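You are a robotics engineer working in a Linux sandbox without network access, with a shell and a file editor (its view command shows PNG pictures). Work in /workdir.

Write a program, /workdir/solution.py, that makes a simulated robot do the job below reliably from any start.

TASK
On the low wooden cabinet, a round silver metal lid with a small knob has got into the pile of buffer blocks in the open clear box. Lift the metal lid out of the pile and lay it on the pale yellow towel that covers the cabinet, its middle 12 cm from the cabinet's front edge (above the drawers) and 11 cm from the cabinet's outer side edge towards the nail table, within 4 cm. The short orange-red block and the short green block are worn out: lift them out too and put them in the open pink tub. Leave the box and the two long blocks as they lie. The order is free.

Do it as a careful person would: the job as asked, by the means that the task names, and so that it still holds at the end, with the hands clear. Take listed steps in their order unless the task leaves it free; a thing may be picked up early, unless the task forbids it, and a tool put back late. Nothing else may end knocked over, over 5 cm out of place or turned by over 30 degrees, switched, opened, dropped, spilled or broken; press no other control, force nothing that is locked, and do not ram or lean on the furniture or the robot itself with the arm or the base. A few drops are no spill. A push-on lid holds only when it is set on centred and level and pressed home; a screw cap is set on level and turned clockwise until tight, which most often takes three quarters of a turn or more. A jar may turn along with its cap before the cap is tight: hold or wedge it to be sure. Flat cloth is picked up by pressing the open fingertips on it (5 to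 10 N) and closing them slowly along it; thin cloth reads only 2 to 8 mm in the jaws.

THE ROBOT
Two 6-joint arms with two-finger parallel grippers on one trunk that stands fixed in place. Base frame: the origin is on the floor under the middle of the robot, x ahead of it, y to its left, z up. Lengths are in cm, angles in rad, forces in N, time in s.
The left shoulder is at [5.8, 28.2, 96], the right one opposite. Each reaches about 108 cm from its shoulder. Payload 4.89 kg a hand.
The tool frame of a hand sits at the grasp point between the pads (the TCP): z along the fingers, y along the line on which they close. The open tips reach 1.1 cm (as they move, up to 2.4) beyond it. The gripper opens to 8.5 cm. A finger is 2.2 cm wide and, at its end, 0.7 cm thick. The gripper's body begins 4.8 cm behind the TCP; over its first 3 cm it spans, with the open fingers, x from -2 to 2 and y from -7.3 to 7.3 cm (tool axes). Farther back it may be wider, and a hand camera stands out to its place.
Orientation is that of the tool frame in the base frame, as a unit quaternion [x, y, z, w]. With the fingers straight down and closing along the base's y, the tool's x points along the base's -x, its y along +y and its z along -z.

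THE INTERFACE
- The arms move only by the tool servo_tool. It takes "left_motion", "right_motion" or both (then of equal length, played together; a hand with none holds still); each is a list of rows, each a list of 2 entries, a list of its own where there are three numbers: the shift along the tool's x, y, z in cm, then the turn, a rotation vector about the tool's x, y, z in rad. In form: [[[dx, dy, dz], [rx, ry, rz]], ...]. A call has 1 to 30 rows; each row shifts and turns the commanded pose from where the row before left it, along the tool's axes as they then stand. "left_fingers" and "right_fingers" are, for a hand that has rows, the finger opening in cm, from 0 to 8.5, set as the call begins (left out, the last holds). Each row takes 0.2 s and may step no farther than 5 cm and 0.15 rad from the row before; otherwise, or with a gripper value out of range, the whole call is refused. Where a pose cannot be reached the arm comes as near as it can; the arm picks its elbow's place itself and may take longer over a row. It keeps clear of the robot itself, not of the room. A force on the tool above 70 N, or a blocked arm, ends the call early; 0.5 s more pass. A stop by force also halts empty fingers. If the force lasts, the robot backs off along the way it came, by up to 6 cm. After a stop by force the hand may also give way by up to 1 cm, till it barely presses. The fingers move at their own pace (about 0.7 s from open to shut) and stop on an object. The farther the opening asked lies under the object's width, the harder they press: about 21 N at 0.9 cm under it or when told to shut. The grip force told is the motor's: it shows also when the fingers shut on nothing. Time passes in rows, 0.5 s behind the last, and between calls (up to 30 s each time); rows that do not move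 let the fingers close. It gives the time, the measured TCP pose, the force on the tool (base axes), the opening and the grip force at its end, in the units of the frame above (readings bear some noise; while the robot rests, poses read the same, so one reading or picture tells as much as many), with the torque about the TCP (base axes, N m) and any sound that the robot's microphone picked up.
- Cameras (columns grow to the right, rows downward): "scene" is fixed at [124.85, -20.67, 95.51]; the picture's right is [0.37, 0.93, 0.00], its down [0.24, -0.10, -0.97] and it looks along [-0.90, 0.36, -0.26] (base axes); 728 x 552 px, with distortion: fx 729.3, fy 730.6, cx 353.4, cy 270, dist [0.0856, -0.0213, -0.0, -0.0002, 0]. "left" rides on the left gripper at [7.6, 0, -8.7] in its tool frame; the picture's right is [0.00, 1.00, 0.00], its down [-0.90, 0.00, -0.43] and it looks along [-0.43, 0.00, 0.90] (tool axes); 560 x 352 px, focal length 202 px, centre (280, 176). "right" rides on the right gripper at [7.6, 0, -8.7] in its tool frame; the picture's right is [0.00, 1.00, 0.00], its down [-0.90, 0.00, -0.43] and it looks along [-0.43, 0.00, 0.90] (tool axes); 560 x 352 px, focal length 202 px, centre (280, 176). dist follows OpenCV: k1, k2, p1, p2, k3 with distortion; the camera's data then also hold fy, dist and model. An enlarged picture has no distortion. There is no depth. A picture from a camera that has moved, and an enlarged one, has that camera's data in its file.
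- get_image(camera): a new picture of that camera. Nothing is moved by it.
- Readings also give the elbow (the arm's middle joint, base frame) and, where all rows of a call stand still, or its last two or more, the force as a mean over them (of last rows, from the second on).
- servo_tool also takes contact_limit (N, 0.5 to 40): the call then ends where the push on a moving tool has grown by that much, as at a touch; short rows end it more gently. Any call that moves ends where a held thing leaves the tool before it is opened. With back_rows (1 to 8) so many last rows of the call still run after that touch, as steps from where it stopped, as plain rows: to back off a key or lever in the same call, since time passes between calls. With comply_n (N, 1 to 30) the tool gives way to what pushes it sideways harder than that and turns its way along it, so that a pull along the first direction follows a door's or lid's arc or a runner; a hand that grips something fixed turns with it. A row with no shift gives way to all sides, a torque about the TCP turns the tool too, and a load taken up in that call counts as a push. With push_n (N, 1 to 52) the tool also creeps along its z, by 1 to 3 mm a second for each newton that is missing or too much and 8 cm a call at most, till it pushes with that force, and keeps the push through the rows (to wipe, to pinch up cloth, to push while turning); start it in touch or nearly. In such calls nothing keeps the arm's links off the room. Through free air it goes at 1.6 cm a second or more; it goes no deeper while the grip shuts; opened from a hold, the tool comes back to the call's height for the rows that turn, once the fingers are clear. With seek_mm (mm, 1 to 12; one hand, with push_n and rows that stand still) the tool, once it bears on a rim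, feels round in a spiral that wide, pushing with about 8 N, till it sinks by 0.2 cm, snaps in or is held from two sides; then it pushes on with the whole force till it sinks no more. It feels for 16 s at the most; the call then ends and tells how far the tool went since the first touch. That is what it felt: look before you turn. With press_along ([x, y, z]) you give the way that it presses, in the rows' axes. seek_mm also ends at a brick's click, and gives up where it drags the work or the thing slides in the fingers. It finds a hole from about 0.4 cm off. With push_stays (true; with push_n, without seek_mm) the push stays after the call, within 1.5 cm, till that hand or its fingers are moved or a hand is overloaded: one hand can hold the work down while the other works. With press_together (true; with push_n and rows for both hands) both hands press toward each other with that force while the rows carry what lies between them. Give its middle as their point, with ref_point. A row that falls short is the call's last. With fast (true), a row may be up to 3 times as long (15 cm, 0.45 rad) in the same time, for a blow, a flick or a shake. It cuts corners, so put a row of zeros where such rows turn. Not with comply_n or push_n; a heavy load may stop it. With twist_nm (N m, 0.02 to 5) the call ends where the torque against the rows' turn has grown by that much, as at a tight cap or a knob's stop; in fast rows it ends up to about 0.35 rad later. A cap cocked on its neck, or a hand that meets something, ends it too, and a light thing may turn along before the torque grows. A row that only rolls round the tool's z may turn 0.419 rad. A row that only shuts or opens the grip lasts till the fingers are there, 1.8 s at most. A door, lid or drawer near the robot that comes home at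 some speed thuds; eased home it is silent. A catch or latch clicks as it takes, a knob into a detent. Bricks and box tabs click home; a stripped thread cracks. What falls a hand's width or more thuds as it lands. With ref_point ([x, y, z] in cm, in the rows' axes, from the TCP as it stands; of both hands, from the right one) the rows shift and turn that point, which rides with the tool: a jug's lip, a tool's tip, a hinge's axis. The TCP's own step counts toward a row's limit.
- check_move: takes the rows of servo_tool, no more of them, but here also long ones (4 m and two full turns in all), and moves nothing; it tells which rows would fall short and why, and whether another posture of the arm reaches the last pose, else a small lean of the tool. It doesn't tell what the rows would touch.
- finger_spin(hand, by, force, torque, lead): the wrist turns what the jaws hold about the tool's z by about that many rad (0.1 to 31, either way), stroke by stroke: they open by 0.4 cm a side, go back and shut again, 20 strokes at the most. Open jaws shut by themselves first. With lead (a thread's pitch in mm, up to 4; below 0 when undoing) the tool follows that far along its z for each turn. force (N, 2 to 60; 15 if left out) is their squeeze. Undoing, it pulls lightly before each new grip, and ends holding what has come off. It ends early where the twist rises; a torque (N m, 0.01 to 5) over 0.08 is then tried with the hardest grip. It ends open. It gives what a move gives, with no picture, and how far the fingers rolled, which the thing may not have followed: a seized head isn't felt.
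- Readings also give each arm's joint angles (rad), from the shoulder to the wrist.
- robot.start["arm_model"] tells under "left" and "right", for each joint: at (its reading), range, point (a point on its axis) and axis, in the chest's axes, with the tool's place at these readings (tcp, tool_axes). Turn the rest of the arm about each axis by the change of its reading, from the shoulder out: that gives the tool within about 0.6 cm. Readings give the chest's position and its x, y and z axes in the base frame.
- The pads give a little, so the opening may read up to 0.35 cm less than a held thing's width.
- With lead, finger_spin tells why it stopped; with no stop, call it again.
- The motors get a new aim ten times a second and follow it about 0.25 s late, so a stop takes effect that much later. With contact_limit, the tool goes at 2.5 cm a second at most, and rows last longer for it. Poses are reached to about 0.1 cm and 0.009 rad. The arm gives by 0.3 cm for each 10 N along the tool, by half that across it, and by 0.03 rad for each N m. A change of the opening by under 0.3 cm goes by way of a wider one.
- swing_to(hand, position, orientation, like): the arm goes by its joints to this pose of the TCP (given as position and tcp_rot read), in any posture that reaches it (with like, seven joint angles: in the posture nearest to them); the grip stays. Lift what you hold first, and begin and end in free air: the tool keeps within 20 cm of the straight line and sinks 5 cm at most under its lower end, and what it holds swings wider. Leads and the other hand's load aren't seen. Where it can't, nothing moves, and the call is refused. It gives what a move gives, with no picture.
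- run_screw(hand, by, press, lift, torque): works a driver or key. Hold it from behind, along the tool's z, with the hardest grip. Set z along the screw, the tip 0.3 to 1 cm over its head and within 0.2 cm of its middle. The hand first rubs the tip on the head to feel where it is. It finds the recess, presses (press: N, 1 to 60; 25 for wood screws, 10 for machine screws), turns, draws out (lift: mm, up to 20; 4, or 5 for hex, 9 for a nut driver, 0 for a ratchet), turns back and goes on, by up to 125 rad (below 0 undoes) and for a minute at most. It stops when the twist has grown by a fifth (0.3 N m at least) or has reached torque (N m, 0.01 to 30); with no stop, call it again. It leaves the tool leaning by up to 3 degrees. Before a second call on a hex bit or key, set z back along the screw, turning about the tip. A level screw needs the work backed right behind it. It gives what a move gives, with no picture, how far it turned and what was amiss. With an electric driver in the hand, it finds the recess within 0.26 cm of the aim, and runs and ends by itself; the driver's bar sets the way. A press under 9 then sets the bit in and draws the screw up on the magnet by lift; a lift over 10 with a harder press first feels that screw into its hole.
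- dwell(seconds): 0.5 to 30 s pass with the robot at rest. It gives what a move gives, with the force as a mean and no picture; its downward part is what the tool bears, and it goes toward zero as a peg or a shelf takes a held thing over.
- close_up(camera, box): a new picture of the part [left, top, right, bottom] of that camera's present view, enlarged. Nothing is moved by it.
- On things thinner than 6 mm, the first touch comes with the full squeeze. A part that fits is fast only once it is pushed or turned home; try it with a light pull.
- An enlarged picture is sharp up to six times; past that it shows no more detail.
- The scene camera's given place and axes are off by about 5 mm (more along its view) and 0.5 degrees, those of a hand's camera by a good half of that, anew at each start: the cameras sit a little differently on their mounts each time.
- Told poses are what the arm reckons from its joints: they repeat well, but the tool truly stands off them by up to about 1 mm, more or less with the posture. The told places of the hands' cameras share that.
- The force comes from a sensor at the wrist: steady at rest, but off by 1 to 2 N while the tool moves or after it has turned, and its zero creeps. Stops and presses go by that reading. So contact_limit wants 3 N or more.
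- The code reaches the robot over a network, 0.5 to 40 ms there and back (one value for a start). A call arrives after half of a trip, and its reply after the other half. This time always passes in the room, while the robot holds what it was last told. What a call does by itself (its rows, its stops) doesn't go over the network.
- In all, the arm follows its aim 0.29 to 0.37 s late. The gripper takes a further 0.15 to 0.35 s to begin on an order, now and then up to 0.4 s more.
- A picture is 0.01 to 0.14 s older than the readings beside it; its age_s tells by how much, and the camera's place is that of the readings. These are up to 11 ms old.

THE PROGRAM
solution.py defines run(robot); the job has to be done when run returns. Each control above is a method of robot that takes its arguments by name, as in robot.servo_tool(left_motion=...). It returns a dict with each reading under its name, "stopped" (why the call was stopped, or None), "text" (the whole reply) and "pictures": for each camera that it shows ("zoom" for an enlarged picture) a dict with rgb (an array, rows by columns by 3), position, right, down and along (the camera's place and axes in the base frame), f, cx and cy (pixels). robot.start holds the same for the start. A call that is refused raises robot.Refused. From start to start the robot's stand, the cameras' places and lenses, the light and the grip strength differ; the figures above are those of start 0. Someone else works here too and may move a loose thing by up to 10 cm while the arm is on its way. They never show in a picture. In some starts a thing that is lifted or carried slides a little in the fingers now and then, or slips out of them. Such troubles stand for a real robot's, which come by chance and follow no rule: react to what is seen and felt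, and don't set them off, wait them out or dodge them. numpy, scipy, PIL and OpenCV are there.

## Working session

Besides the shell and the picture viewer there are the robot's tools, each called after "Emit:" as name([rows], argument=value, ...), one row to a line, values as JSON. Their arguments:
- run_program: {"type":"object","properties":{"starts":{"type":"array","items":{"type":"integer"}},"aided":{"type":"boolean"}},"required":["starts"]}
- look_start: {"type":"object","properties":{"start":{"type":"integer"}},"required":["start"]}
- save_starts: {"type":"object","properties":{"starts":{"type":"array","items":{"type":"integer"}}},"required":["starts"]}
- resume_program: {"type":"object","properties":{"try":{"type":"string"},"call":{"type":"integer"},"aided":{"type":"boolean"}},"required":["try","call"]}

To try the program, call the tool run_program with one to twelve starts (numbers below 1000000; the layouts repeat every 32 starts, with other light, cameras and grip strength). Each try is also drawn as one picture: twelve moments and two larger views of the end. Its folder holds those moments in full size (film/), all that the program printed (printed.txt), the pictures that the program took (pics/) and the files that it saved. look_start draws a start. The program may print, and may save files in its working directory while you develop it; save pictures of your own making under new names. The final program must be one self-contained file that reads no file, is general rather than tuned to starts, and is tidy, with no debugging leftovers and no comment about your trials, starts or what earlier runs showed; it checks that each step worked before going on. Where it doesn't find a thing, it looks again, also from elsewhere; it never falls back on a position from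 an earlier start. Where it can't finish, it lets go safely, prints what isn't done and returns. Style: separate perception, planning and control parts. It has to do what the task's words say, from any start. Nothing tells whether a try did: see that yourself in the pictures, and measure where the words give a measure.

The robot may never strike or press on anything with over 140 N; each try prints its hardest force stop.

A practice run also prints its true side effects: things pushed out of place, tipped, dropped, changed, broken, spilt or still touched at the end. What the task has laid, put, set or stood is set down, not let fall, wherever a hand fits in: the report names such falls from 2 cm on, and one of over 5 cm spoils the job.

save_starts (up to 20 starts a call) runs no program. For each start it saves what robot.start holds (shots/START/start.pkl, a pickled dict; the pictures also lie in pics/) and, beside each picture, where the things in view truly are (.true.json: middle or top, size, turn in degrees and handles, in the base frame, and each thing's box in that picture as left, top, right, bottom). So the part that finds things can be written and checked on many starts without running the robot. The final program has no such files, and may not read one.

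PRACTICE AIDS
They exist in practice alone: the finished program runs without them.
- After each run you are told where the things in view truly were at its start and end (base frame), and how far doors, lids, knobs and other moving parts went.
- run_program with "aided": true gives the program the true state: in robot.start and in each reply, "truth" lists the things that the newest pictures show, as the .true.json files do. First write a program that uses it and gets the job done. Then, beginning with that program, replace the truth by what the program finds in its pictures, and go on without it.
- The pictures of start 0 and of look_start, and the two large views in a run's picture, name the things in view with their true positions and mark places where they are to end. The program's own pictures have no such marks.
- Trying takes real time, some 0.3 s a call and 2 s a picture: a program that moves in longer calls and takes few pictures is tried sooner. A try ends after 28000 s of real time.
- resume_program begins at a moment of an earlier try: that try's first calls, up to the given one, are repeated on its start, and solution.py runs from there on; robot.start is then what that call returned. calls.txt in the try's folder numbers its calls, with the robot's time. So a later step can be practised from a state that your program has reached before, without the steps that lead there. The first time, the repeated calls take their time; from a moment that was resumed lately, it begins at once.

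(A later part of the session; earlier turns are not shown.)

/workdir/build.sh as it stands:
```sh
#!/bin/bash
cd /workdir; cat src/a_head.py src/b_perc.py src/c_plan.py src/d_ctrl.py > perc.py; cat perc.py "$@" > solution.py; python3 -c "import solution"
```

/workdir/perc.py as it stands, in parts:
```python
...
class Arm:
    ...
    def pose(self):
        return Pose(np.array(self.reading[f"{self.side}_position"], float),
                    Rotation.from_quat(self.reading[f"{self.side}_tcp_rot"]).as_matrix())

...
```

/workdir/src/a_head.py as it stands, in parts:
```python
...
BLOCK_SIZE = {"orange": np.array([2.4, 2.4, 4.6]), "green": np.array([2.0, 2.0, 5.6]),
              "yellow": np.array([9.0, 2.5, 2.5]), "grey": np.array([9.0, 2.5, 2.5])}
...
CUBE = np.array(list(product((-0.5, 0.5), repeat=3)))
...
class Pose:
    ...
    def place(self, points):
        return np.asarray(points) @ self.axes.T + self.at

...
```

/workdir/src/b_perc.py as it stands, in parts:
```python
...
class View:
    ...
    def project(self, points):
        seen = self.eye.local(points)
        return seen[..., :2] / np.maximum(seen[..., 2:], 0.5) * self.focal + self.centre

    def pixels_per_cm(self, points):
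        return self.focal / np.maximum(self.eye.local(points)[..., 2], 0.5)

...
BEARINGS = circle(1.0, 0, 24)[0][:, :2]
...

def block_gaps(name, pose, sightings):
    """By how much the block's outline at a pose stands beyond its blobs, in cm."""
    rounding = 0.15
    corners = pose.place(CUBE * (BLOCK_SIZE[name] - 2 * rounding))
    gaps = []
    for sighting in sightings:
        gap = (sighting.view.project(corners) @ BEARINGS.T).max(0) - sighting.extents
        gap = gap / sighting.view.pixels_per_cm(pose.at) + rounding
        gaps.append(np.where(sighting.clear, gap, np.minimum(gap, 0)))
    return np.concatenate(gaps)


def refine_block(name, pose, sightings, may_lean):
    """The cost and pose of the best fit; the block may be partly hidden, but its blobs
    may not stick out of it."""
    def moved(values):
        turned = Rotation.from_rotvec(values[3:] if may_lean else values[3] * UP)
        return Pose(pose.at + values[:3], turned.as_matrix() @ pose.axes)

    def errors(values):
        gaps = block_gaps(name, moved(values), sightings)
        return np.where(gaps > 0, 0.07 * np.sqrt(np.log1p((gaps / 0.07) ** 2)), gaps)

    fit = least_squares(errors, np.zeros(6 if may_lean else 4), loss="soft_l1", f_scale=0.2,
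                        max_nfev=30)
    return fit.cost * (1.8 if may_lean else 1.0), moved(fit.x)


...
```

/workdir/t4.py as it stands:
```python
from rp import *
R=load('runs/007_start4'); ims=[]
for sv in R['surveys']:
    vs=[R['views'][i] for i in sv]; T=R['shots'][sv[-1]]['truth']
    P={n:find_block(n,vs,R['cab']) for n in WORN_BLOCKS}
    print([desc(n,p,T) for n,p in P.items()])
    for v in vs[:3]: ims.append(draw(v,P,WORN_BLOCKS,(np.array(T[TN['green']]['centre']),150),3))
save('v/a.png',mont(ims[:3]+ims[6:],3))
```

View /workdir/v/a.png

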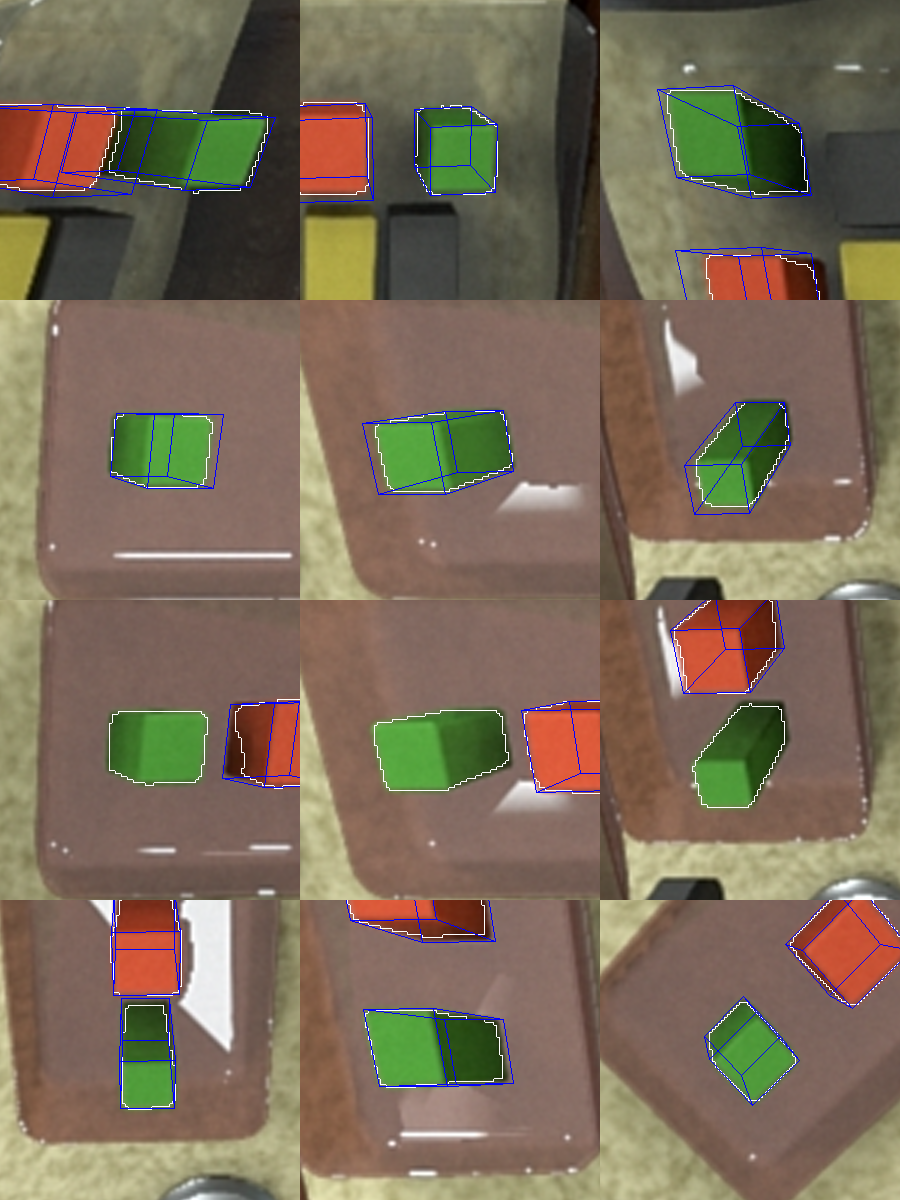

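```bash
cd /workdir && python3 - <<'EOF'
import re
s=open('src/b_perc.py').read()
old=s[s.index('def block_gaps'):s.index('def refine_block')]
new='''def block_gaps(name, pose, sightings):
    """By how much the block's outline at a pose stands beyond its blobs, in cm.

    Its lower corners are often hidden or in shade, so they count less where they are missing.
    """
    rounding = 0.15
    corners = pose.place(CUBE * (BLOCK_SIZE[name] - 2 * rounding))
    gaps = []
    for sighting in sightings:
        extents = sighting.view.project(corners) @ BEARINGS.T
        gap = (extents.max(0) - sighting.extents) / sighting.view.pixels_per_cm(pose.at) + rounding
        weight = sighting.clear * np.where(corners[extents.argmax(0), 2] > pose.at[2], 1.0, 0.15)
        gaps.append(np.where(gap > 0, weight * gap, gap))
    return np.concatenate(gaps)


'''
s=s.replace(old,new)
open('src/b_perc.py','w').write(s)
EOF
./build.sh src/z_debug.py; python3 t4.py; python3 t1.py | grep -v light; grep -A12 -i '"green' shots/0/pics/000_scene.true.json | head -40
```

```text
['green [-0.11  0.    0.26] t0/0', 'orange [-0.1   0.09  0.05] t0/0']
['green [-0.1   0.04  0.23] t0/0', 'orange [-0.08  0.11  0.09] t0/0']
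['green [-0.05  0.09 -0.03] t0/0', 'orange [-0.09  0.09  0.06] t0/0']
['green [-0.12  0.   -0.06] t0/0', 'orange [-0.06  0.08  0.08] t0/0']
['green [-0.16  0.01 -0.05] t0/0', 'orange [-0.07  0.05  0.1 ] t0/0']
4 towel [-0.58 -1.39  0.04] spot [  4.76 -11.89   0.04] mount err [ 0.03 -0.07  0.06] 60.03 0.5
   cab [-0.12  0.13  0.03] 0.78 1.1s | tub [-0.03  0.04  0.03] y0 t0 0.73 0.5s | box [-0.05  0.11  0.03] y-0 t0 0.60 0.8s | yellow [-0.03  0.05 -0.02] y-1 t0 0.88 0.2s
   grey [-0.13 -0.38 -0.02] y-4 t0 0.62 0.2s | lid [-0.01  0.08  0.07] y0 t37 0.89 1.3s | orange [-0.04  0.17 -0.05] y90 t0 0.00 0.4s | green [-0.06  0.05  0.1 ] y2 t0 0.00 0.4s
7 towel [-0.37 -1.25 -0.06] spot [  5.21 -12.08  -0.06] mount err [-0.05 -0.01  0.03] 60.03 0.5
   cab [-0.02  0.05  0.03] 0.74 1.1s | tub [0.08 0.04 0.03] y0 t0 0.74 0.5s | box [0.09 0.04 0.03] y0 t0 0.60 0.8s | yellow [ 0.08  0.06 -0.02] y-0 t0 0.86 0.2s
   grey [ 0.02 -0.4  -0.02] y-2 t0 0.61 0.2s | lid [ 0.04 -0.02  0.17] y-1 t38 0.83 1.3s | orange [0.09 0.08 0.11] y-0 t0 0.00 0.5s | green [ 0.06 -0.07  0.36] y-1 t0 0.00 0.5s
8 towel [-0.63 -1.47 -0.88] spot [  4.7  -11.64  -0.88] mount err [-0.    0.05 -0.04] 60.09 0.5
   cab [-0.18 -0.05  0.09] 0.82 0.9s | tub [-0.04 -0.05  0.09] y0 t0 0.87 0.3s | box [-0.02 -0.01  0.09] y-0 t0 0.63 0.5s | yellow [-0.1   0.02  0.04] y-1 t0 0.88 0.1s
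   grey [-0.16 -0.08  0.04] y1 t0 0.67 0.2s | lid [-0.06 -0.05  0.29] y-6 t37 0.89 1.0s | orange [-0.05  0.02  0.17] y90 t0 0.00 0.4s | green [-0.07 -0.12  0.44] y-1 t0 0.00 0.4s
11 towel [-0.72 -1.39 -0.3 ] spot [  4.19 -11.39  -0.3 ] mount err [-0.01  0.01  0.02] 60.03 0.5
   cab [-0.17 -0.07  0.03] 0.79 1.0s | tub [-0.05 -0.01  0.03] y-0 t0 0.78 0.6s | box [-0.01 -0.01  0.03] y-0 t0 0.64 0.7s | yellow [-0.06 -0.03 -0.02] y-0 t0 0.88 0.2s
   grey [-0.13 -0.43 -0.02] y-3 t0 0.62 0.1s | lid [-0.02 -0.03  0.14] y-5 t37 0.88 1.5s | orange [-0.04  0.05  0.07] y0 t0 0.00 0.7s | green [-0.05 -0.06  0.23] y4 t0 0.00 0.4s
13 towel [-0.29 -1.68  0.06] spot [  5.13 -12.1    0.06] mount err [-0.05 -0.02  0.04] 60.04 0.8
   cab [ 0.04 -0.12  0.04] 0.80 1.1s | tub [ 0.2  -0.12  0.04] y-0 t0 0.79 0.4s | box [ 0.25 -0.09  0.04] y-0 t0 0.62 0.7s | yellow [ 0.18 -0.08 -0.01] y-0 t0 0.89 0.2s
   grey [ 0.16 -0.16 -0.01] y1 t0 0.65 0.1s | lid [ 0.2  -0.1   0.22] y-4 t37 0.91 1.4s | orange [ 0.19 -0.03  0.1 ] y90 t0 0.00 0.3s | green [ 0.21 -0.14  0.22] y3 t0 0.00 0.5s
15 towel [-0.09 -0.79  0.34] spot [  5.16 -11.62   0.34] mount err [-0.    0.04  0.02] 60.11 0.5
   cab [-0.07  0.09  0.11] 0.83 1.3s | tub [0.03 0.1  0.11] y0 t0 0.81 0.6s | box [-0.01  0.13  0.11] y0 t0 0.68 0.5s | yellow [-0.    0.13  0.06] y-0 t0 0.91 0.1s
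   grey [-0.05  0.07  0.06] y2 t0 0.66 0.1s | lid [0.03 0.09 0.2 ] y-6 t38 0.85 1.0s | orange [0.02 0.16 0.15] y0 t0 0.00 0.4s | green [0.03 0.04 0.34] y4 t0 0.00 0.3s
{"time_s": 0.0, "things": [{"name": "plug", "centre": [70.2, 13.5, 66.0], "size": [6.8, 6.8, 2.7], "yaw": 1.0, "tilt": 37, "foot_top_z": [62.9, 69.2], "handles": [[70.2, 13.0, 66.8]], "box": [438, 376, 504, 435]}, {"name": "cream cabinet towel", "centre": [69.2, -3.4, 59.8], "corners": [[54.4, 17.3, 59.8], [52.7, -25.2, 59.8], [82.7, -25.5, 60.1], [84.3, 16.7, 59.8]], "top_z": 60.1, "own_corners": [[52.7, -25.2, 59.8], [82.7, -25.5, 60.1], [84.3, 16.7, 59.8], [54.4, 17.3, 59.8]], "lies_open": 1.0, "box": [23, 389, 584, 559]}, {"name": "green buffer block", "centre": [60.2, 13.3, 63.3], "size": [2.0, 2.0, 5.6], "yaw": 0.0, "tilt": 0, "foot_top_z": [60.4, 66.1], "box": [402, 357, 426, 404]}, {"name": "pink tub", "centre": [61.2, -3.1, 62.1], "size": [10.0, 11.5, 4.2], "yaw": 0.0, "tilt": 0, "foot_top_z": [60.0, 64.3], "box": [203, 379, 339, 475]}, {"name": "orange buffer block", "centre": [60.2, 9.2, 62.7], "size": [2.4, 2.4, 4.6], "yaw": 0.0, "tilt": 0, "foot_top_z": [60.4, 65.0], "box": [366, 370, 394, 421]}, {"name": "first chair outer armrest", "centre": [63.5, 43.8, 68.0], "handles": [[38.0, 43.8, 77.5]], "moves": "turns", "axis": [0.0, 1.0, 0.0], "pivot": [90.0, 39.5, 70.0], "now": -0.0, "shut_open": [0.0, 100.0], "box": [489, 182, 736, 513]}, {"name": "grey buffer block", "centre": [67.0, 12.7, 61.7], "size": [9.0, 2.5, 2.5], "yaw": 1.0, "tilt": 1, "foot_top_z": [60.4, 63.0], "box": [407, 395, 474, 460]}, {"name": "clear tool box", "centre": [65.0, 11.0, 63.3], "size": [18.5, 11.8, 6.6], "yaw": 0.0, "tilt": 0, "foot_top_z": [60.0, 66.7], "box": [333, 340, 513, 486]}, {"name": "yellow buffer block", "centre":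 [67.0, 9.6, 61.7], "size": [9.0, 2.5, 2.5], "yaw": 0.0, "tilt": 0, "foot_top_z": [60.4, 62.9], "box": [382, 401, 445, 468]}]}
```

Emit:
run_program(starts=[32,33,34,35,36,37,38,39,40,41,42,43], aided=true)

```text
start 32: the program ran to its end; ended at 157 s after 89 calls; force stops 0; side effects: none; picture: runs/008_start32/film.png
truly, at the start (base frame, cm): plug middle [70.2, 13.5, 66.0], turned 1.0 degrees; cream cabinet towel middle [69.2, -3.4, 59.8], its own corners [[52.7, -25.2, 59.8], [82.7, -25.5, 60.1], [84.3, 16.7, 59.8], [54.4, 17.3, 59.8]], 100% lying open; green buffer block middle [60.2, 13.3, 63.3], turned 0.0 degrees; pink tub middle [61.2, -3.1, 62.1], turned 0.0 degrees; orange buffer block middle [60.2, 9.2, 62.7], turned 0.0 degrees; first chair outer armrest middle [63.5, 43.8, 68.0], turned to -0.0 degrees (shut 0.0, open 100.0); grey buffer block middle [67.0, 12.7, 61.7], turned 1.0 degrees; clear tool box middle [65.0, 11.0, 63.3], turned 0.0 degrees; yellow buffer block middle [67.0, 9.6, 61.7], turned 0.0 degrees
truly, at the end (base frame, cm): plug middle [64.9, -17.1, 61.4], turned 73.0 degrees; cream cabinet towel middle [68.7, -3.7, 59.8], its own corners [[51.7, -25.1, 59.8], [81.8, -25.5, 60.1], [84.4, 16.2, 59.8], [54.5, 17.2, 59.8]], 100% lying open; green buffer block middle [61.4, -5.7, 63.2], turned 0.0 degrees; pink tub middle [61.1, -3.5, 62.1], turned -1.0 degrees; orange buffer block middle [61.3, -1.5, 62.7], turned -1.0 degrees; yellow buffer block middle [67.0, 9.3, 61.7], turned 0.0 degrees; clear tool box middle [65.0, 10.7, 63.3], turned 0.0 degrees; grey buffer block middle [66.9, 12.4, 61.7], turned 1.0 degrees; first cabinet top drawer middle [66.1, -3.7, 49.8], slid to 0.0 (shut 0.0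, open 26.0); first chair outer armrest middle [63.5, 43.8, 68.0], turned to -0.0 degrees (shut 0.0, open 100.0)
truly, parts that move: first chair outer armrest turns from 0 (shut) to 100 (open) degrees: -0 at the start, -0 to -0 on the way, -0 at the end; first cabinet top drawer slides from 0 (shut) to 260 (open) mm: 0 at the start, 0 to 0 on the way, 0 at the end; first cabinet second drawer slides from 0 (shut) to 260 (open) mm: 0 at the start, 0 to 0 on the way, 0 at the end; first cabinet third drawer slides from 0 (shut) to 260 (open) mm: 0 at the start, 0 to 0 on the way, 0 at the end

start 33: the program ran to its end; ended at 148 s after 84 calls; force stops 0; side effects: none; picture: runs/008_start33/film.png
truly, at the start (base frame, cm): plug middle [65.2, 13.5, 66.0], turned 1.0 degrees; cream cabinet towel middle [64.2, -3.4, 59.8], its own corners [[47.7, -25.2, 59.8], [77.7, -25.5, 60.1], [79.3, 16.7, 59.8], [49.4, 17.3, 59.8]], 100% lying open; green buffer block middle [55.2, 13.3, 63.3], turned 0.0 degrees; pink tub middle [56.2, -3.1, 62.1], turned 0.0 degrees; orange buffer block middle [55.2, 9.2, 62.7], turned 0.0 degrees; first chair outer armrest middle [58.5, 43.8, 68.0], turned to -0.0 degrees (shut 0.0, open 100.0); grey buffer block middle [62.0, 12.7, 61.7], turned 1.0 degrees; clear tool box middle [60.0, 11.0, 63.3], turned 0.0 degrees; yellow buffer block middle [62.0, 9.6, 61.7], turned 0.0 degrees
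truly, at the end (base frame, cm): plug middle [59.7, -16.9, 61.4], turned 65.0 degrees; cream cabinet towel middle [64.2, -3.4, 59.8], its own corners [[47.7, -25.2, 59.8], [77.7, -25.5, 60.1], [79.3, 16.7, 59.8], [49.4, 17.3, 59.8]], 100% lying open; green buffer block middle [56.6, -5.2, 63.2], turned 0.0 degrees; pink tub middle [56.2, -3.2, 62.1], turned 0.0 degrees; orange buffer block middle [56.5, -1.0, 62.7], turned 2.0 degrees; yellow buffer block middle [62.0, 9.6, 61.7], turned 0.0 degrees; clear tool box middle [60.0, 11.0, 63.3], turned 0.0 degrees; grey buffer block middle [62.0, 12.6, 61.7], turned 2.0 degrees; first cabinet top drawer middle [61.1, -3.7, 49.8], slid to 0.0 (shut 0.0, open 26.0); first chair outer armrest middle [58.5, 43.8, 68.0], turned to -0.0 degrees (shut 0.0, open 100.0)
truly, parts that move: first chair outer armrest turns from 0 (shut) to 100 (open) degrees: -0 at the start, -0 to -0 on the way, -0 at the end; first cabinet top drawer slides from 0 (shut) to 260 (open) mm: 0 at the start, 0 to 0 on the way, 0 at the end; first cabinet second drawer slides from 0 (shut) to 260 (open) mm: 0 at the start, 0 to 0 on the way, 0 at the end; first cabinet third drawer slides from 0 (shut) to 260 (open) mm: 0 at the start, 0 to 0 on the way, 0 at the end

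start 34: the program ran to its end; ended at 160 s after 84 calls; force stops 0; side effects: none; picture: runs/008_start34/film.png
truly, at the start (base frame, cm): plug middle [70.2, 18.5, 66.0], turned 1.0 degrees; cream cabinet towel middle [69.2, 1.6, 59.8], its own corners [[52.7, -20.2, 59.8], [82.7, -20.5, 60.1], [84.3, 21.7, 59.8], [54.4, 22.3, 59.8]], 100% lying open; green buffer block middle [60.2, 18.3, 63.3], turned 0.0 degrees; pink tub middle [61.2, 1.9, 62.1], turned 0.0 degrees; orange buffer block middle [60.2, 14.2, 62.7], turned 0.0 degrees; first chair outer armrest middle [63.5, 48.8, 68.0], turned to -0.0 degrees (shut 0.0, open 100.0); grey buffer block middle [67.0, 17.7, 61.7], turned 1.0 degrees; clear tool box middle [65.0, 16.0, 63.3], turned 0.0 degrees; yellow buffer block middle [67.0, 14.6, 61.7], turned 0.0 degrees
truly, at the end (base frame, cm): plug middle [64.9, -11.9, 61.4], turned 64.0 degrees; cream cabinet towel middle [69.1, 1.6, 59.8], its own corners [[52.5, -20.2, 59.9], [82.6, -20.5, 60.1], [84.3, 21.7, 59.8], [54.4, 22.3, 59.8]], 100% lying open; green buffer block middle [61.6, -0.4, 63.2], turned 1.0 degrees; pink tub middle [61.2, 1.7, 62.1], turned 0.0 degrees; orange buffer block middle [61.5, 3.9, 62.7], turned -90.0 degrees; yellow buffer block middle [67.1, 14.6, 61.7], turned 0.0 degrees; clear tool box middle [65.0, 16.0, 63.3], turned 0.0 degrees; grey buffer block middle [67.0, 17.6, 61.7], turned 2.0 degrees; first cabinet top drawer middle [66.1, 1.3, 49.8], slid to 0.0 (shut 0.0, open 26.0); first chair outer armrest middle [63.5, 48.8, 68.0], turned to -0.0 degrees (shut 0.0, open 100.0)
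truly, parts that move: first chair outer armrest turns from 0 (shut) to 100 (open) degrees: -0 at the start, -0 to -0 on the way, -0 at the end; first cabinet top drawer slides from 0 (shut) to 260 (open) mm: 0 at the start, 0 to 0 on the way, 0 at the end; first cabinet second drawer slides from 0 (shut) to 260 (open) mm: 0 at the start, 0 to 0 on the way, 0 at the end; first cabinet third drawer slides from 0 (shut) to 260 (open) mm: 0 at the start, 0 to 0 on the way, 0 at the end

start 35: the program ran to its end; ended at 156 s after 89 calls; force stops 0; side effects: none; picture: runs/008_start35/film.png
truly, at the start (base frame, cm): plug middle [65.2, 18.5, 66.0], turned 1.0 degrees; cream cabinet towel middle [64.2, 1.6, 59.8], its own corners [[47.7, -20.2, 59.8], [77.7, -20.5, 60.1], [79.3, 21.7, 59.8], [49.4, 22.3, 59.8]], 100% lying open; green buffer block middle [55.2, 18.3, 63.3], turned 0.0 degrees; pink tub middle [56.2, 1.9, 62.1], turned 0.0 degrees; orange buffer block middle [55.2, 14.2, 62.7], turned 0.0 degrees; first chair outer armrest middle [58.5, 48.8, 68.0], turned to -0.0 degrees (shut 0.0, open 100.0); clear tool box middle [60.0, 16.0, 63.3], turned 0.0 degrees; grey buffer block middle [62.0, 17.7, 61.7], turned 1.0 degrees; yellow buffer block middle [62.0, 14.6, 61.7], turned 0.0 degrees; first cabinet top drawer middle [61.1, 1.3, 49.8], slid to 0.0 (shut 0.0, open 26.0)
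truly, at the end (base frame, cm): plug middle [59.8, -12.0, 61.4], turned 63.0 degrees; cream cabinet towel middle [64.2, 1.6, 59.8], its own corners [[47.7, -20.2, 59.8], [77.7, -20.5, 60.1], [79.3, 21.7, 59.8], [49.4, 22.3, 59.8]], 100% lying open; green buffer block middle [56.6, -0.1, 63.2], turned 1.0 degrees; pink tub middle [56.2, 1.8, 62.1], turned 0.0 degrees; orange buffer block middle [56.6, 3.9, 62.7], turned 0.0 degrees; yellow buffer block middle [62.1, 14.6, 61.7], turned 0.0 degrees; clear tool box middle [60.0, 16.0, 63.3], turned 0.0 degrees; grey buffer block middle [62.0, 17.6, 61.7], turned 2.0 degrees; first cabinet top drawer middle [61.1, 1.3, 49.8], slid to 0.0 (shut 0.0, open 26.0); first chair outer armrest middle [58.5, 48.8, 68.0], turned to -0.0 degrees (shut 0.0, open 100.0)
truly, parts that move: first chair outer armrest turns from 0 (shut) to 100 (open) degrees: -0 at the start, -0 to -0 on the way, -0 at the end; first cabinet top drawer slides from 0 (shut) to 260 (open) mm: 0 at the start, 0 to 0 on the way, 0 at the end; first cabinet second drawer slides from 0 (shut) to 260 (open) mm: 0 at the start, 0 to 0 on the way, 0 at the end; first cabinet third drawer slides from 0 (shut) to 260 (open) mm: 0 at the start, 0 to 0 on the way, 0 at the end

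start 36: the program ran to its end; ended at 160 s after 84 calls; force stops 0; side effects: none; picture: runs/008_start36/film.png
truly, at the start (base frame, cm): plug middle [75.2, 18.5, 66.0], turned 1.0 degrees; cream cabinet towel middle [74.2, 1.6, 59.8], its own corners [[57.7, -20.2, 59.8], [87.7, -20.5, 60.1], [89.3, 21.7, 59.8], [59.4, 22.3, 59.8]], 100% lying open; green buffer block middle [65.2, 18.3, 63.3], turned 0.0 degrees; pink tub middle [66.2, 1.9, 62.1], turned 0.0 degrees; orange buffer block middle [65.2, 14.2, 62.7], turned 0.0 degrees; first chair outer armrest middle [68.5, 48.8, 68.0], turned to -0.0 degrees (shut 0.0, open 100.0); clear tool box middle [70.0, 16.0, 63.3], turned 0.0 degrees; grey buffer block middle [72.0, 17.7, 61.7], turned 1.0 degrees; yellow buffer block middle [72.0, 14.6, 61.7], turned 0.0 degrees
truly, at the end (base frame, cm): plug middle [69.8, -12.0, 61.4], turned 66.0 degrees; cream cabinet towel middle [74.2, 1.6, 59.8], its own corners [[57.7, -20.2, 59.8], [87.7, -20.5, 60.1], [89.3, 21.7, 59.8], [59.4, 22.3, 59.8]], 100% lying open; green buffer block middle [66.6, -0.2, 63.2], turned 0.0 degrees; pink tub middle [66.3, 1.8, 62.1], turned 0.0 degrees; orange buffer block middle [66.6, 3.9, 62.7], turned -90.0 degrees; yellow buffer block middle [72.1, 14.6, 61.7], turned 0.0 degrees; clear tool box middle [70.0, 15.9, 63.3], turned 0.0 degrees; grey buffer block middle [72.0, 17.6, 61.7], turned 2.0 degrees; first cabinet top drawer middle [71.1, 1.3, 49.8], slid to 0.0 (shut 0.0, open 26.0); first chair outer armrest middle [68.5, 48.8, 68.0], turned to -0.0 degrees (shut 0.0, open 100.0)
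truly, parts that move: first chair outer armrest turns from 0 (shut) to 100 (open) degrees: -0 at the start, -0 to -0 on the way, -0 at the end; first cabinet top drawer slides from 0 (shut) to 260 (open) mm: 0 at the start, 0 to 0 on the way, 0 at the end; first cabinet second drawer slides from 0 (shut) to 260 (open) mm: 0 at the start, 0 to 0 on the way, 0 at the end; first cabinet third drawer slides from 0 (shut) to 260 (open) mm: 0 at the start, 0 to 0 on the way, 0 at the end

start 37: the program ran to its end; ended at 159 s after 89 calls; force stops 0; side effects: none; picture: runs/008_start37/film.png
truly, at the start (base frame, cm): plug middle [75.2, 13.5, 66.0], turned 1.0 degrees; cream cabinet towel middle [74.2, -3.4, 59.8], its own corners [[57.7, -25.2, 59.8], [87.7, -25.5, 60.1], [89.3, 16.7, 59.8], [59.4, 17.3, 59.8]], 100% lying open; green buffer block middle [65.2, 13.3, 63.3], turned 0.0 degrees; pink tub middle [66.2, -3.1, 62.1], turned 0.0 degrees; orange buffer block middle [65.2, 9.2, 62.7], turned 0.0 degrees; first chair outer armrest middle [68.5, 43.8, 68.0], turned to -0.0 degrees (shut 0.0, open 100.0); clear tool box middle [70.0, 11.0, 63.3], turned 0.0 degrees; grey buffer block middle [72.0, 12.7, 61.7], turned 1.0 degrees; yellow buffer block middle [72.0, 9.6, 61.7], turned 0.0 degrees
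truly, at the end (base frame, cm): plug middle [69.7, -17.1, 61.4], turned 65.0 degrees; cream cabinet towel middle [74.2, -3.4, 59.8], its own corners [[57.7, -25.2, 59.8], [87.7, -25.5, 60.1], [89.3, 16.7, 59.8], [59.4, 17.3, 59.8]], 100% lying open; green buffer block middle [66.7, -5.3, 63.2], turned 1.0 degrees; pink tub middle [66.3, -3.1, 62.1], turned 1.0 degrees; orange buffer block middle [66.5, -1.1, 62.7], turned -90.0 degrees; yellow buffer block middle [72.0, 9.6, 61.7], turned 0.0 degrees; clear tool box middle [70.0, 11.0, 63.3], turned 0.0 degrees; grey buffer block middle [72.0, 12.6, 61.7], turned 2.0 degrees; first cabinet top drawer middle [71.1, -3.7, 49.8], slid to 0.0 (shut 0.0, open 26.0); first chair outer armrest middle [68.5, 43.8, 68.0], turned to -0.0 degrees (shut 0.0, open 100.0)
truly, parts that move: first chair outer armrest turns from 0 (shut) to 100 (open) degrees: -0 at the start, -0 to -0 on the way, -0 at the end; first cabinet top drawer slides from 0 (shut) to 260 (open) mm: 0 at the start, 0 to 0 on the way, 0 at the end; first cabinet second drawer slides from 0 (shut) to 260 (open) mm: 0 at the start, 0 to 0 on the way, 0 at the end; first cabinet third drawer slides from 0 (shut) to 260 (open) mm: 0 at the start, 0 to 0 on the way, 0 at the end

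start 38: the program ran to its end; ended at 168 s after 89 calls; force stops 0; side effects: none; picture: runs/008_start38/film.png
truly, at the start (base frame, cm): plug middle [70.2, 8.5, 66.0], turned 1.0 degrees; cream cabinet towel middle [69.2, -8.4, 59.8], its own corners [[52.7, -30.2, 59.8], [82.7, -30.5, 60.1], [84.3, 11.7, 59.8], [54.4, 12.3, 59.8]], 100% lying open; green buffer block middle [60.2, 8.3, 63.3], turned 0.0 degrees; pink tub middle [61.2, -8.1, 62.1], turned 0.0 degrees; orange buffer block middle [60.2, 4.2, 62.7], turned 0.0 degrees; first chair outer armrest middle [63.5, 38.8, 68.0], turned to -0.0 degrees (shut 0.0, open 100.0); grey buffer block middle [67.0, 7.7, 61.7], turned 1.0 degrees; clear tool box middle [65.0, 6.0, 63.3], turned 0.0 degrees; yellow buffer block middle [67.0, 4.6, 61.7], turned 0.0 degrees; first cabinet top drawer middle [66.1, -8.7, 49.8], slid to 0.0 (shut 0.0, open 26.0)
truly, at the end (base frame, cm): plug middle [64.7, -22.1, 61.4], turned 66.0 degrees; cream cabinet towel middle [69.2, -8.4, 59.8], its own corners [[52.7, -30.2, 59.8], [82.7, -30.5, 60.1], [84.3, 11.7, 59.8], [54.4, 12.3, 59.8]], 100% lying open; green buffer block middle [61.5, -10.1, 63.2], turned 0.0 degrees; pink tub middle [61.2, -8.1, 62.1], turned 1.0 degrees; orange buffer block middle [61.4, -6.3, 62.7], turned -90.0 degrees; yellow buffer block middle [67.0, 4.6, 61.7], turned 0.0 degrees; clear tool box middle [65.0, 6.0, 63.3], turned 0.0 degrees; grey buffer block middle [67.0, 7.7, 61.7], turned 1.0 degrees; first cabinet top drawer middle [66.1, -8.7, 49.8], slid to 0.0 (shut 0.0, open 26.0); first chair outer armrest middle [63.5, 38.8, 68.0], turned to -0.0 degrees (shut 0.0, open 100.0)
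truly, parts that move: first chair outer armrest turns from 0 (shut) to 100 (open) degrees: -0 at the start, -0 to -0 on the way, -0 at the end; first cabinet top drawer slides from 0 (shut) to 260 (open) mm: 0 at the start, 0 to 0 on the way, 0 at the end; first cabinet second drawer slides from 0 (shut) to 260 (open) mm: 0 at the start, 0 to 0 on the way, 0 at the end; first cabinet third drawer slides from 0 (shut) to 260 (open) mm: 0 at the start, 0 to 0 on the way, 0 at the end

start 39: the program ran to its end; ended at 152 s after 84 calls; force stops 0; side effects: none; picture: runs/008_start39/film.png
truly, at the start (base frame, cm): plug middle [65.2, 8.5, 66.0], turned 1.0 degrees; cream cabinet towel middle [64.2, -8.4, 59.8], its own corners [[47.7, -30.2, 59.8], [77.7, -30.5, 60.1], [79.3, 11.7, 59.8], [49.4, 12.3, 59.8]], 100% lying open; green buffer block middle [55.2, 8.3, 63.3], turned 0.0 degrees; pink tub middle [56.2, -8.1, 62.1], turned 0.0 degrees; orange buffer block middle [55.2, 4.2, 62.7], turned 0.0 degrees; first chair outer armrest middle [58.5, 38.8, 68.0], turned to -0.0 degrees (shut 0.0, open 100.0); clear tool box middle [60.0, 6.0, 63.3], turned 0.0 degrees; grey buffer block middle [62.0, 7.7, 61.7], turned 1.0 degrees; yellow buffer block middle [62.0, 4.6, 61.7], turned 0.0 degrees
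truly, at the end (base frame, cm): plug middle [60.0, -21.9, 61.4], turned 72.0 degrees; cream cabinet towel middle [64.1, -8.4, 59.8], its own corners [[47.6, -30.2, 59.8], [77.5, -30.5, 60.1], [79.3, 11.7, 59.8], [49.4, 12.3, 59.8]], 100% lying open; green buffer block middle [56.5, -10.2, 63.2], turned 0.0 degrees; pink tub middle [56.1, -8.2, 62.1], turned 1.0 degrees; orange buffer block middle [56.4, -6.0, 62.7], turned 0.0 degrees; yellow buffer block middle [62.1, 4.6, 61.7], turned 0.0 degrees; clear tool box middle [60.0, 6.0, 63.3], turned 0.0 degrees; grey buffer block middle [62.0, 7.6, 61.7], turned 1.0 degrees; first cabinet top drawer middle [61.1, -8.7, 49.8], slid to 0.0 (shut 0.0, open 26.0); first chair outer armrest middle [58.5, 38.8, 68.0], turned to -0.0 degrees (shut 0.0, open 100.0)
truly, parts that move: first chair outer armrest turns from 0 (shut) to 100 (open) degrees: -0 at the start, -0 to -0 on the way, -0 at the end; first cabinet top drawer slides from 0 (shut) to 260 (open) mm: 0 at the start, 0 to 0 on the way, 0 at the end; first cabinet second drawer slides from 0 (shut) to 260 (open) mm: 0 at the start, 0 to 0 on the way, 0 at the end; first cabinet third drawer slides from 0 (shut) to 260 (open) mm: 0 at the start, 0 to 0 on the way, 0 at the end

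start 40: the program ran to its end; ended at 162 s after 89 calls; force stops 0; side effects: none; picture: runs/008_start40/film.png
truly, at the start (base frame, cm): plug middle [70.2, 13.5, 66.0], turned 1.0 degrees; cream cabinet towel middle [69.2, -3.4, 59.8], its own corners [[52.7, -25.2, 59.8], [82.7, -25.5, 60.1], [84.3, 16.7, 59.8], [54.4, 17.3, 59.8]], 100% lying open; green buffer block middle [60.2, 13.3, 63.3], turned 0.0 degrees; pink tub middle [61.2, -3.1, 62.1], turned 0.0 degrees; orange buffer block middle [60.2, 9.2, 62.7], turned 0.0 degrees; first chair outer armrest middle [63.5, 43.8, 68.0], turned to -0.0 degrees (shut 0.0, open 100.0); grey buffer block middle [67.0, 12.7, 61.7], turned 1.0 degrees; clear tool box middle [65.0, 11.0, 63.3], turned 0.0 degrees; yellow buffer block middle [67.0, 9.6, 61.7], turned 0.0 degrees; first cabinet top drawer middle [66.1, -3.7, 49.8], slid to 0.0 (shut 0.0, open 26.0)
truly, at the end (base frame, cm): plug middle [64.8, -16.9, 61.4], turned 64.0 degrees; cream cabinet towel middle [69.2, -3.4, 59.8], its own corners [[52.7, -25.2, 59.8], [82.7, -25.5, 60.1], [84.3, 16.7, 59.8], [54.4, 17.3, 59.8]], 100% lying open; green buffer block middle [61.6, -5.1, 63.2], turned 0.0 degrees; pink tub middle [61.3, -3.1, 62.1], turned 0.0 degrees; orange buffer block middle [61.6, -1.0, 62.7], turned -90.0 degrees; yellow buffer block middle [67.1, 9.6, 61.7], turned 0.0 degrees; clear tool box middle [65.0, 11.0, 63.3], turned 0.0 degrees; grey buffer block middle [67.0, 12.6, 61.7], turned 2.0 degrees; first cabinet top drawer middle [66.1, -3.7, 49.8], slid to 0.0 (shut 0.0, open 26.0); first chair outer armrest middle [63.5, 43.8, 68.0], turned to -0.0 degrees (shut 0.0, open 100.0)
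truly, parts that move: first chair outer armrest turns from 0 (shut) to 100 (open) degrees: -0 at the start, -0 to -0 on the way, -0 at the end; first cabinet top drawer slides from 0 (shut) to 260 (open) mm: 0 at the start, 0 to 0 on the way, 0 at the end; first cabinet second drawer slides from 0 (shut) to 260 (open) mm: 0 at the start, 0 to 0 on the way, 0 at the end; first cabinet third drawer slides from 0 (shut) to 260 (open) mm: 0 at the start, 0 to 0 on the way, 0 at the end

start 41: the program ran to its end; ended at 153 s after 84 calls; force stops 0; side effects: none; picture: runs/008_start41/film.png
truly, at the start (base frame, cm): plug middle [65.2, 13.5, 66.0], turned 1.0 degrees; cream cabinet towel middle [64.2, -3.4, 59.8], its own corners [[47.7, -25.2, 59.8], [77.7, -25.5, 60.1], [79.3, 16.7, 59.8], [49.4, 17.3, 59.8]], 100% lying open; green buffer block middle [55.2, 13.3, 63.3], turned 0.0 degrees; pink tub middle [56.2, -3.1, 62.1], turned 0.0 degrees; orange buffer block middle [55.2, 9.2, 62.7], turned 0.0 degrees; first chair outer armrest middle [58.5, 43.8, 68.0], turned to -0.0 degrees (shut 0.0, open 100.0); grey buffer block middle [62.0, 12.7, 61.7], turned 1.0 degrees; clear tool box middle [60.0, 11.0, 63.3], turned 0.0 degrees; yellow buffer block middle [62.0, 9.6, 61.7], turned 0.0 degrees
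truly, at the end (base frame, cm): plug middle [59.8, -17.1, 61.4], turned 70.0 degrees; cream cabinet towel middle [64.2, -3.4, 59.8], its own corners [[47.7, -25.2, 59.8], [77.7, -25.5, 60.1], [79.3, 16.7, 59.8], [49.4, 17.3, 59.8]], 100% lying open; green buffer block middle [56.5, -5.2, 63.2], turned 0.0 degrees; pink tub middle [56.2, -3.1, 62.1], turned 0.0 degrees; orange buffer block middle [56.5, -1.1, 62.7], turned 0.0 degrees; yellow buffer block middle [62.0, 9.6, 61.7], turned 0.0 degrees; clear tool box middle [60.0, 11.0, 63.3], turned 0.0 degrees; grey buffer block middle [62.0, 12.6, 61.7], turned 1.0 degrees; first cabinet top drawer middle [61.1, -3.7, 49.8], slid to 0.0 (shut 0.0, open 26.0); first chair outer armrest middle [58.5, 43.8, 68.0], turned to -0.0 degrees (shut 0.0, open 100.0)
truly, parts that move: first chair outer armrest turns from 0 (shut) to 100 (open) degrees: -0 at the start, -0 to -0 on the way, -0 at the end; first cabinet top drawer slides from 0 (shut) to 260 (open) mm: 0 at the start, 0 to 0 on the way, 0 at the end; first cabinet second drawer slides from 0 (shut) to 260 (open) mm: 0 at the start, 0 to 0 on the way, 0 at the end; first cabinet third drawer slides from 0 (shut) to 260 (open) mm: 0 at the start, 0 to 0 on the way, 0 at the end

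start 42: the program ran to its end; ended at 159 s after 89 calls; force stops 0; side effects: none; picture: runs/008_start42/film.png
truly, at the start (base frame, cm): plug middle [70.2, 18.5, 66.0], turned 1.0 degrees; cream cabinet towel middle [69.2, 1.6, 59.8], its own corners [[52.7, -20.2, 59.8], [82.7, -20.5, 60.1], [84.3, 21.7, 59.8], [54.4, 22.3, 59.8]], 100% lying open; green buffer block middle [60.2, 18.3, 63.3], turned 0.0 degrees; pink tub middle [61.2, 1.9, 62.1], turned 0.0 degrees; orange buffer block middle [60.2, 14.2, 62.7], turned 0.0 degrees; first chair outer armrest middle [63.5, 48.8, 68.0], turned to -0.0 degrees (shut 0.0, open 100.0); grey buffer block middle [67.0, 17.7, 61.7], turned 1.0 degrees; clear tool box middle [65.0, 16.0, 63.3], turned 0.0 degrees; yellow buffer block middle [67.0, 14.6, 61.7], turned 0.0 degrees
truly, at the end (base frame, cm): plug middle [64.9, -12.0, 61.4], turned 67.0 degrees; cream cabinet towel middle [69.2, 1.6, 59.8], its own corners [[52.7, -20.2, 59.8], [82.7, -20.5, 60.1], [84.3, 21.7, 59.8], [54.4, 22.3, 59.8]], 100% lying open; green buffer block middle [61.5, -0.4, 63.2], turned 0.0 degrees; pink tub middle [61.2, 1.8, 62.1], turned -1.0 degrees; orange buffer block middle [61.5, 4.0, 62.7], turned 0.0 degrees; yellow buffer block middle [67.0, 14.5, 61.7], turned 0.0 degrees; clear tool box middle [65.0, 15.9, 63.3], turned 0.0 degrees; grey buffer block middle [66.9, 17.6, 61.7], turned 1.0 degrees; first cabinet top drawer middle [66.1, 1.3, 49.8], slid to 0.0 (shut 0.0, open 26.0); first chair outer armrest middle [63.5, 48.8, 68.0], turned to -0.0 degrees (shut 0.0, open 100.0)
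truly, parts that move: first chair outer armrest turns from 0 (shut) to 100 (open) degrees: -0 at the start, -0 to -0 on the way, -0 at the end; first cabinet top drawer slides from 0 (shut) to 260 (open) mm: 0 at the start, 0 to 0 on the way, 0 at the end; first cabinet second drawer slides from 0 (shut) to 260 (open) mm: 0 at the start, 0 to 0 on the way, 0 at the end; first cabinet third drawer slides from 0 (shut) to 260 (open) mm: 0 at the start, 0 to 0 on the way, 0 at the end

start 43: the program ran to its end; ended at 151 s after 84 calls; force stops 0; side effects: none; picture: runs/008_start43/film.png
truly, at the start (base frame, cm): plug middle [65.2, 18.5, 66.0], turned 1.0 degrees; cream cabinet towel middle [64.2, 1.6, 59.8], its own corners [[47.7, -20.2, 59.8], [77.7, -20.5, 60.1], [79.3, 21.7, 59.8], [49.4, 22.3, 59.8]], 100% lying open; green buffer block middle [55.2, 18.3, 63.3], turned 0.0 degrees; pink tub middle [56.2, 1.9, 62.1], turned 0.0 degrees; orange buffer block middle [55.2, 14.2, 62.7], turned 0.0 degrees; first chair outer armrest middle [58.5, 48.8, 68.0], turned to -0.0 degrees (shut 0.0, open 100.0); grey buffer block middle [62.0, 17.7, 61.7], turned 1.0 degrees; clear tool box middle [60.0, 16.0, 63.3], turned 0.0 degrees; yellow buffer block middle [62.0, 14.6, 61.7], turned 0.0 degrees
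truly, at the end (base frame, cm): plug middle [60.1, -12.0, 61.4], turned 75.0 degrees; cream cabinet towel middle [64.2, 1.7, 59.8], its own corners [[47.7, -20.0, 59.9], [77.6, -20.5, 60.1], [79.3, 21.7, 59.8], [49.4, 22.3, 59.8]], 100% lying open; green buffer block middle [56.6, -0.1, 63.2], turned 0.0 degrees; pink tub middle [56.3, 1.9, 62.1], turned 0.0 degrees; orange buffer block middle [56.6, 4.1, 62.7], turned 0.0 degrees; yellow buffer block middle [62.1, 14.6, 61.7], turned 0.0 degrees; clear tool box middle [60.0, 15.9, 63.3], turned 0.0 degrees; grey buffer block middle [62.0, 17.6, 61.7], turned 2.0 degrees; first cabinet top drawer middle [61.1, 1.3, 49.8], slid to 0.0 (shut 0.0, open 26.0); first chair outer armrest middle [58.5, 48.8, 68.0], turned to -0.0 degrees (shut 0.0, open 100.0)
truly, parts that move: first chair outer armrest turns from 0 (shut) to 100 (open) degrees: -0 at the start, -0 to -0 on the way, -0 at the end; first cabinet top drawer slides from 0 (shut) to 260 (open) mm: 0 at the start, 0 to 0 on the way, 0 at the end; first cabinet second drawer slides from 0 (shut) to 260 (open) mm: 0 at the start, 0 to 0 on the way, 0 at the end; first cabinet third drawer slides from 0 (shut) to 260 (open) mm: 0 at the start, 0 to 0 on the way, 0 at the end
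```

```bash
cd /workdir; cat > lg.sh <<'EOF'
#!/bin/bash
# unusual lines of logs
for d in "$@"; do echo "== $d"; grep -v -e '^  #' -e '^PLAN [1-9]' -e 'missing \[\]' -e '^CONFIRM [lgo]' -e 'TUB True' -e '^done' -e '^cpu' $d/log.txt | cut -c1-220; done
EOF
chmod +x lg.sh; ./lg.sh runs/008_*; grep -h CONFIRM runs/008_*/log.txt | sed 's/\[[^]]*\] t/t/' | sort -s -k2,2 | cut -c9- | paste - - - ; sed -n '14,34p' runs/008_start32/log.txt | cut -c1-200
```

```text
== runs/008_start32
TUB False
== runs/008_start33
== runs/008_start34
== runs/008_start35
TUB False
== runs/008_start36
== runs/008_start37
TUB False
== runs/008_start38
TUB False
== runs/008_start39
== runs/008_start40
TUB False
== runs/008_start41
== runs/008_start42
TUB False
== runs/008_start43
green t0 err [-0.17 -0.07  0.4 ] t0	green t0 err [0.09 0.13 0.31] t0	green t0 err [0.09 0.   0.24] t0
green t0 err [0.05 0.08 0.14] t0	green t0 err [-0.03  0.02 -0.  ] t0	green t0 err [ 0.04 -0.04  0.07] t0
green t0 err [-0.09 -0.18  0.13] t0	green t0 err [0.02 0.08 0.22] t0	green t0 err [0.03 0.07 0.11] t0
green t0 err [-0.06 -0.04  0.25] t0	green t0 err [-0.17  0.01  0.22] t0	green t0 err [-0.03  0.04  0.29] t0
lid t38 err [-0.07 -0.15  0.24] t37	lid t37 err [0.1  0.07 0.14] t37	lid t37 err [ 0.15 -0.06  0.22] t37
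lid t36 err [ 0.09  0.12 -0.01] t37	lid t36 err [ 0.02  0.04 -0.02] t37	lid t38 err [ 0.1  -0.02 -0.05] t37
lid t37 err [-0.03 -0.08 -0.03] t37	lid t38 err [0.05 0.04 0.27] t37	lid t37 err [0.08 0.12 0.02] t37
lid t37 err [-0.02  0.01  0.16] t37	lid t36 err [-0.06  0.05  0.08] t37	lid t37 err [-0.   -0.01  0.28] t37
orange t0 err [-0.14 -0.11  0.24] t0	orange t0 err [0.08 0.04 0.17] t0	orange t0 err [0.1  0.01 0.15] t0
orange t0 err [ 0.01 -0.02  0.03] t0	orange t0 err [-0.   -0.03 -0.09] t0	orange t0 err [ 0.08 -0.1  -0.06] t0
orange t0 err [-0.08 -0.11  0.05] t0	orange t0 err [0.03 0.09 0.14] t0	orange t0 err [ 0.08  0.05 -0.03] t0
orange t0 err [-0.07 -0.01  0.17] t0	orange t0 err [-0.12 -0.06  0.12] t0	orange t0 err [0.   0.05 0.16] t0
SURVEY goal [ 64.75 -17.01  60.05] missing [] tub [61.21 -3.13 62.15] t0 err [ 0.01 -0.03  0.05] t0 | lid [70.04 13.39 66.37] t38 err [-0.16 -0.11  0.37] t37 | green [60.07 13.13 63.73] t0 err [-0.13 
PLAN 9 (array([70.06, 12.09, 68.06]), array([-74.,  38.,   1.]), 2.0, 3.7, -0.76)
  #26 t=43.3 [70.13, 8.83, 72.28] [-74.  37.   1.] [3.7, -0.4, 1.2] 3.69 
CONFIRM lid [70.13 13.35 66.24] t38 err [-0.07 -0.15  0.24] t37
  #28 t=44.7 [70.22, 8.6, 72.31] [-74.  38.   1.] [3.8, -0.1, 1.4] 3.69 
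  #29 t=47.7 [70.16, 11.97, 67.98] [-74.  38.   1.] [-0.2, -0.4, 0.1] 3.69 feel
  #30 t=49.5 [70.15, 11.96, 67.99] [-74.  38.   1.] [-0.1, -0.5, 0.3] 1.99 
  #31 t=51.5 [70.14, 11.95, 73.03] [-74.  38.   1.] [-0.2, -0.1, -1.2] 1.99 
PLAN 6 (array([ 64.77, -17.01,  63.63]), array([ 0.,  0., -0.]), 1.99, 3.29, -0.0)
  #33 t=55.7 [64.67, -16.97, 73.11] [-0.  0.  0.] [-4.0, -0.2, -1.8] 1.99 
TUB True
  #35 t=60.0 [64.84, -16.94, 64.45] [ 0.  0. -0.] [0.4, 0.5, 0.6] 1.99 feel
  #36 t=62.0 [64.82, -16.96, 63.86] [ 0.  0. -0.] [0.8, 0.7, 1.0] 1.99 feel stopped in row 5 (right hand): the force on the tool changed by as much as was asked; the commanded pose now l
  #37 t=63.8 [64.81, -17.02, 63.79] [ 0.  0. -0.] [-1.0, -0.5, -0.5] 3.29 
  #38 t=66.4 [64.8, -17.02, 78.1] [ 0.  0. -0.] [-0.1, -0.5, -0.8] 3.29 
  #39 t=68.2 [67.91, -13.74, 89.05] [-0.  0.  0.] [-0.1, 0.0, -0.2] 8.51 
  #41 t=70.6 [66.07, 9.3, 88.05] [-0.  0. -0.] [-0.5, -0.4, -0.6] 8.51 
  #43 t=74.2 [72.96, 2.21, 85.13] [-90.  -0.  -0.] [2.6, -0.3, -0.6] 8.51 
SURVEY goal [ 64.75 -17.01  60.05] missing [] tub [60.89 -3.51 62.15] t0 err [-0.21 -0.11  0.05] t0 | lid [ 64.76 -17.14  61.38] t2 err [-0.14 -0.04 -0.02] t0 | green [60.03 12.87 63.79] t0 err [-0.17
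PLAN 10 (array([60.03, 12.87, 65.87]), array([-86.,   0.,   0.]), 2.0, 3.7, 2.15)
  #46 t=81.6 [59.99, 12.89, 71.14] [-86.   0.  -0.] [3.0, -0.9, -0.2] 3.69 
```

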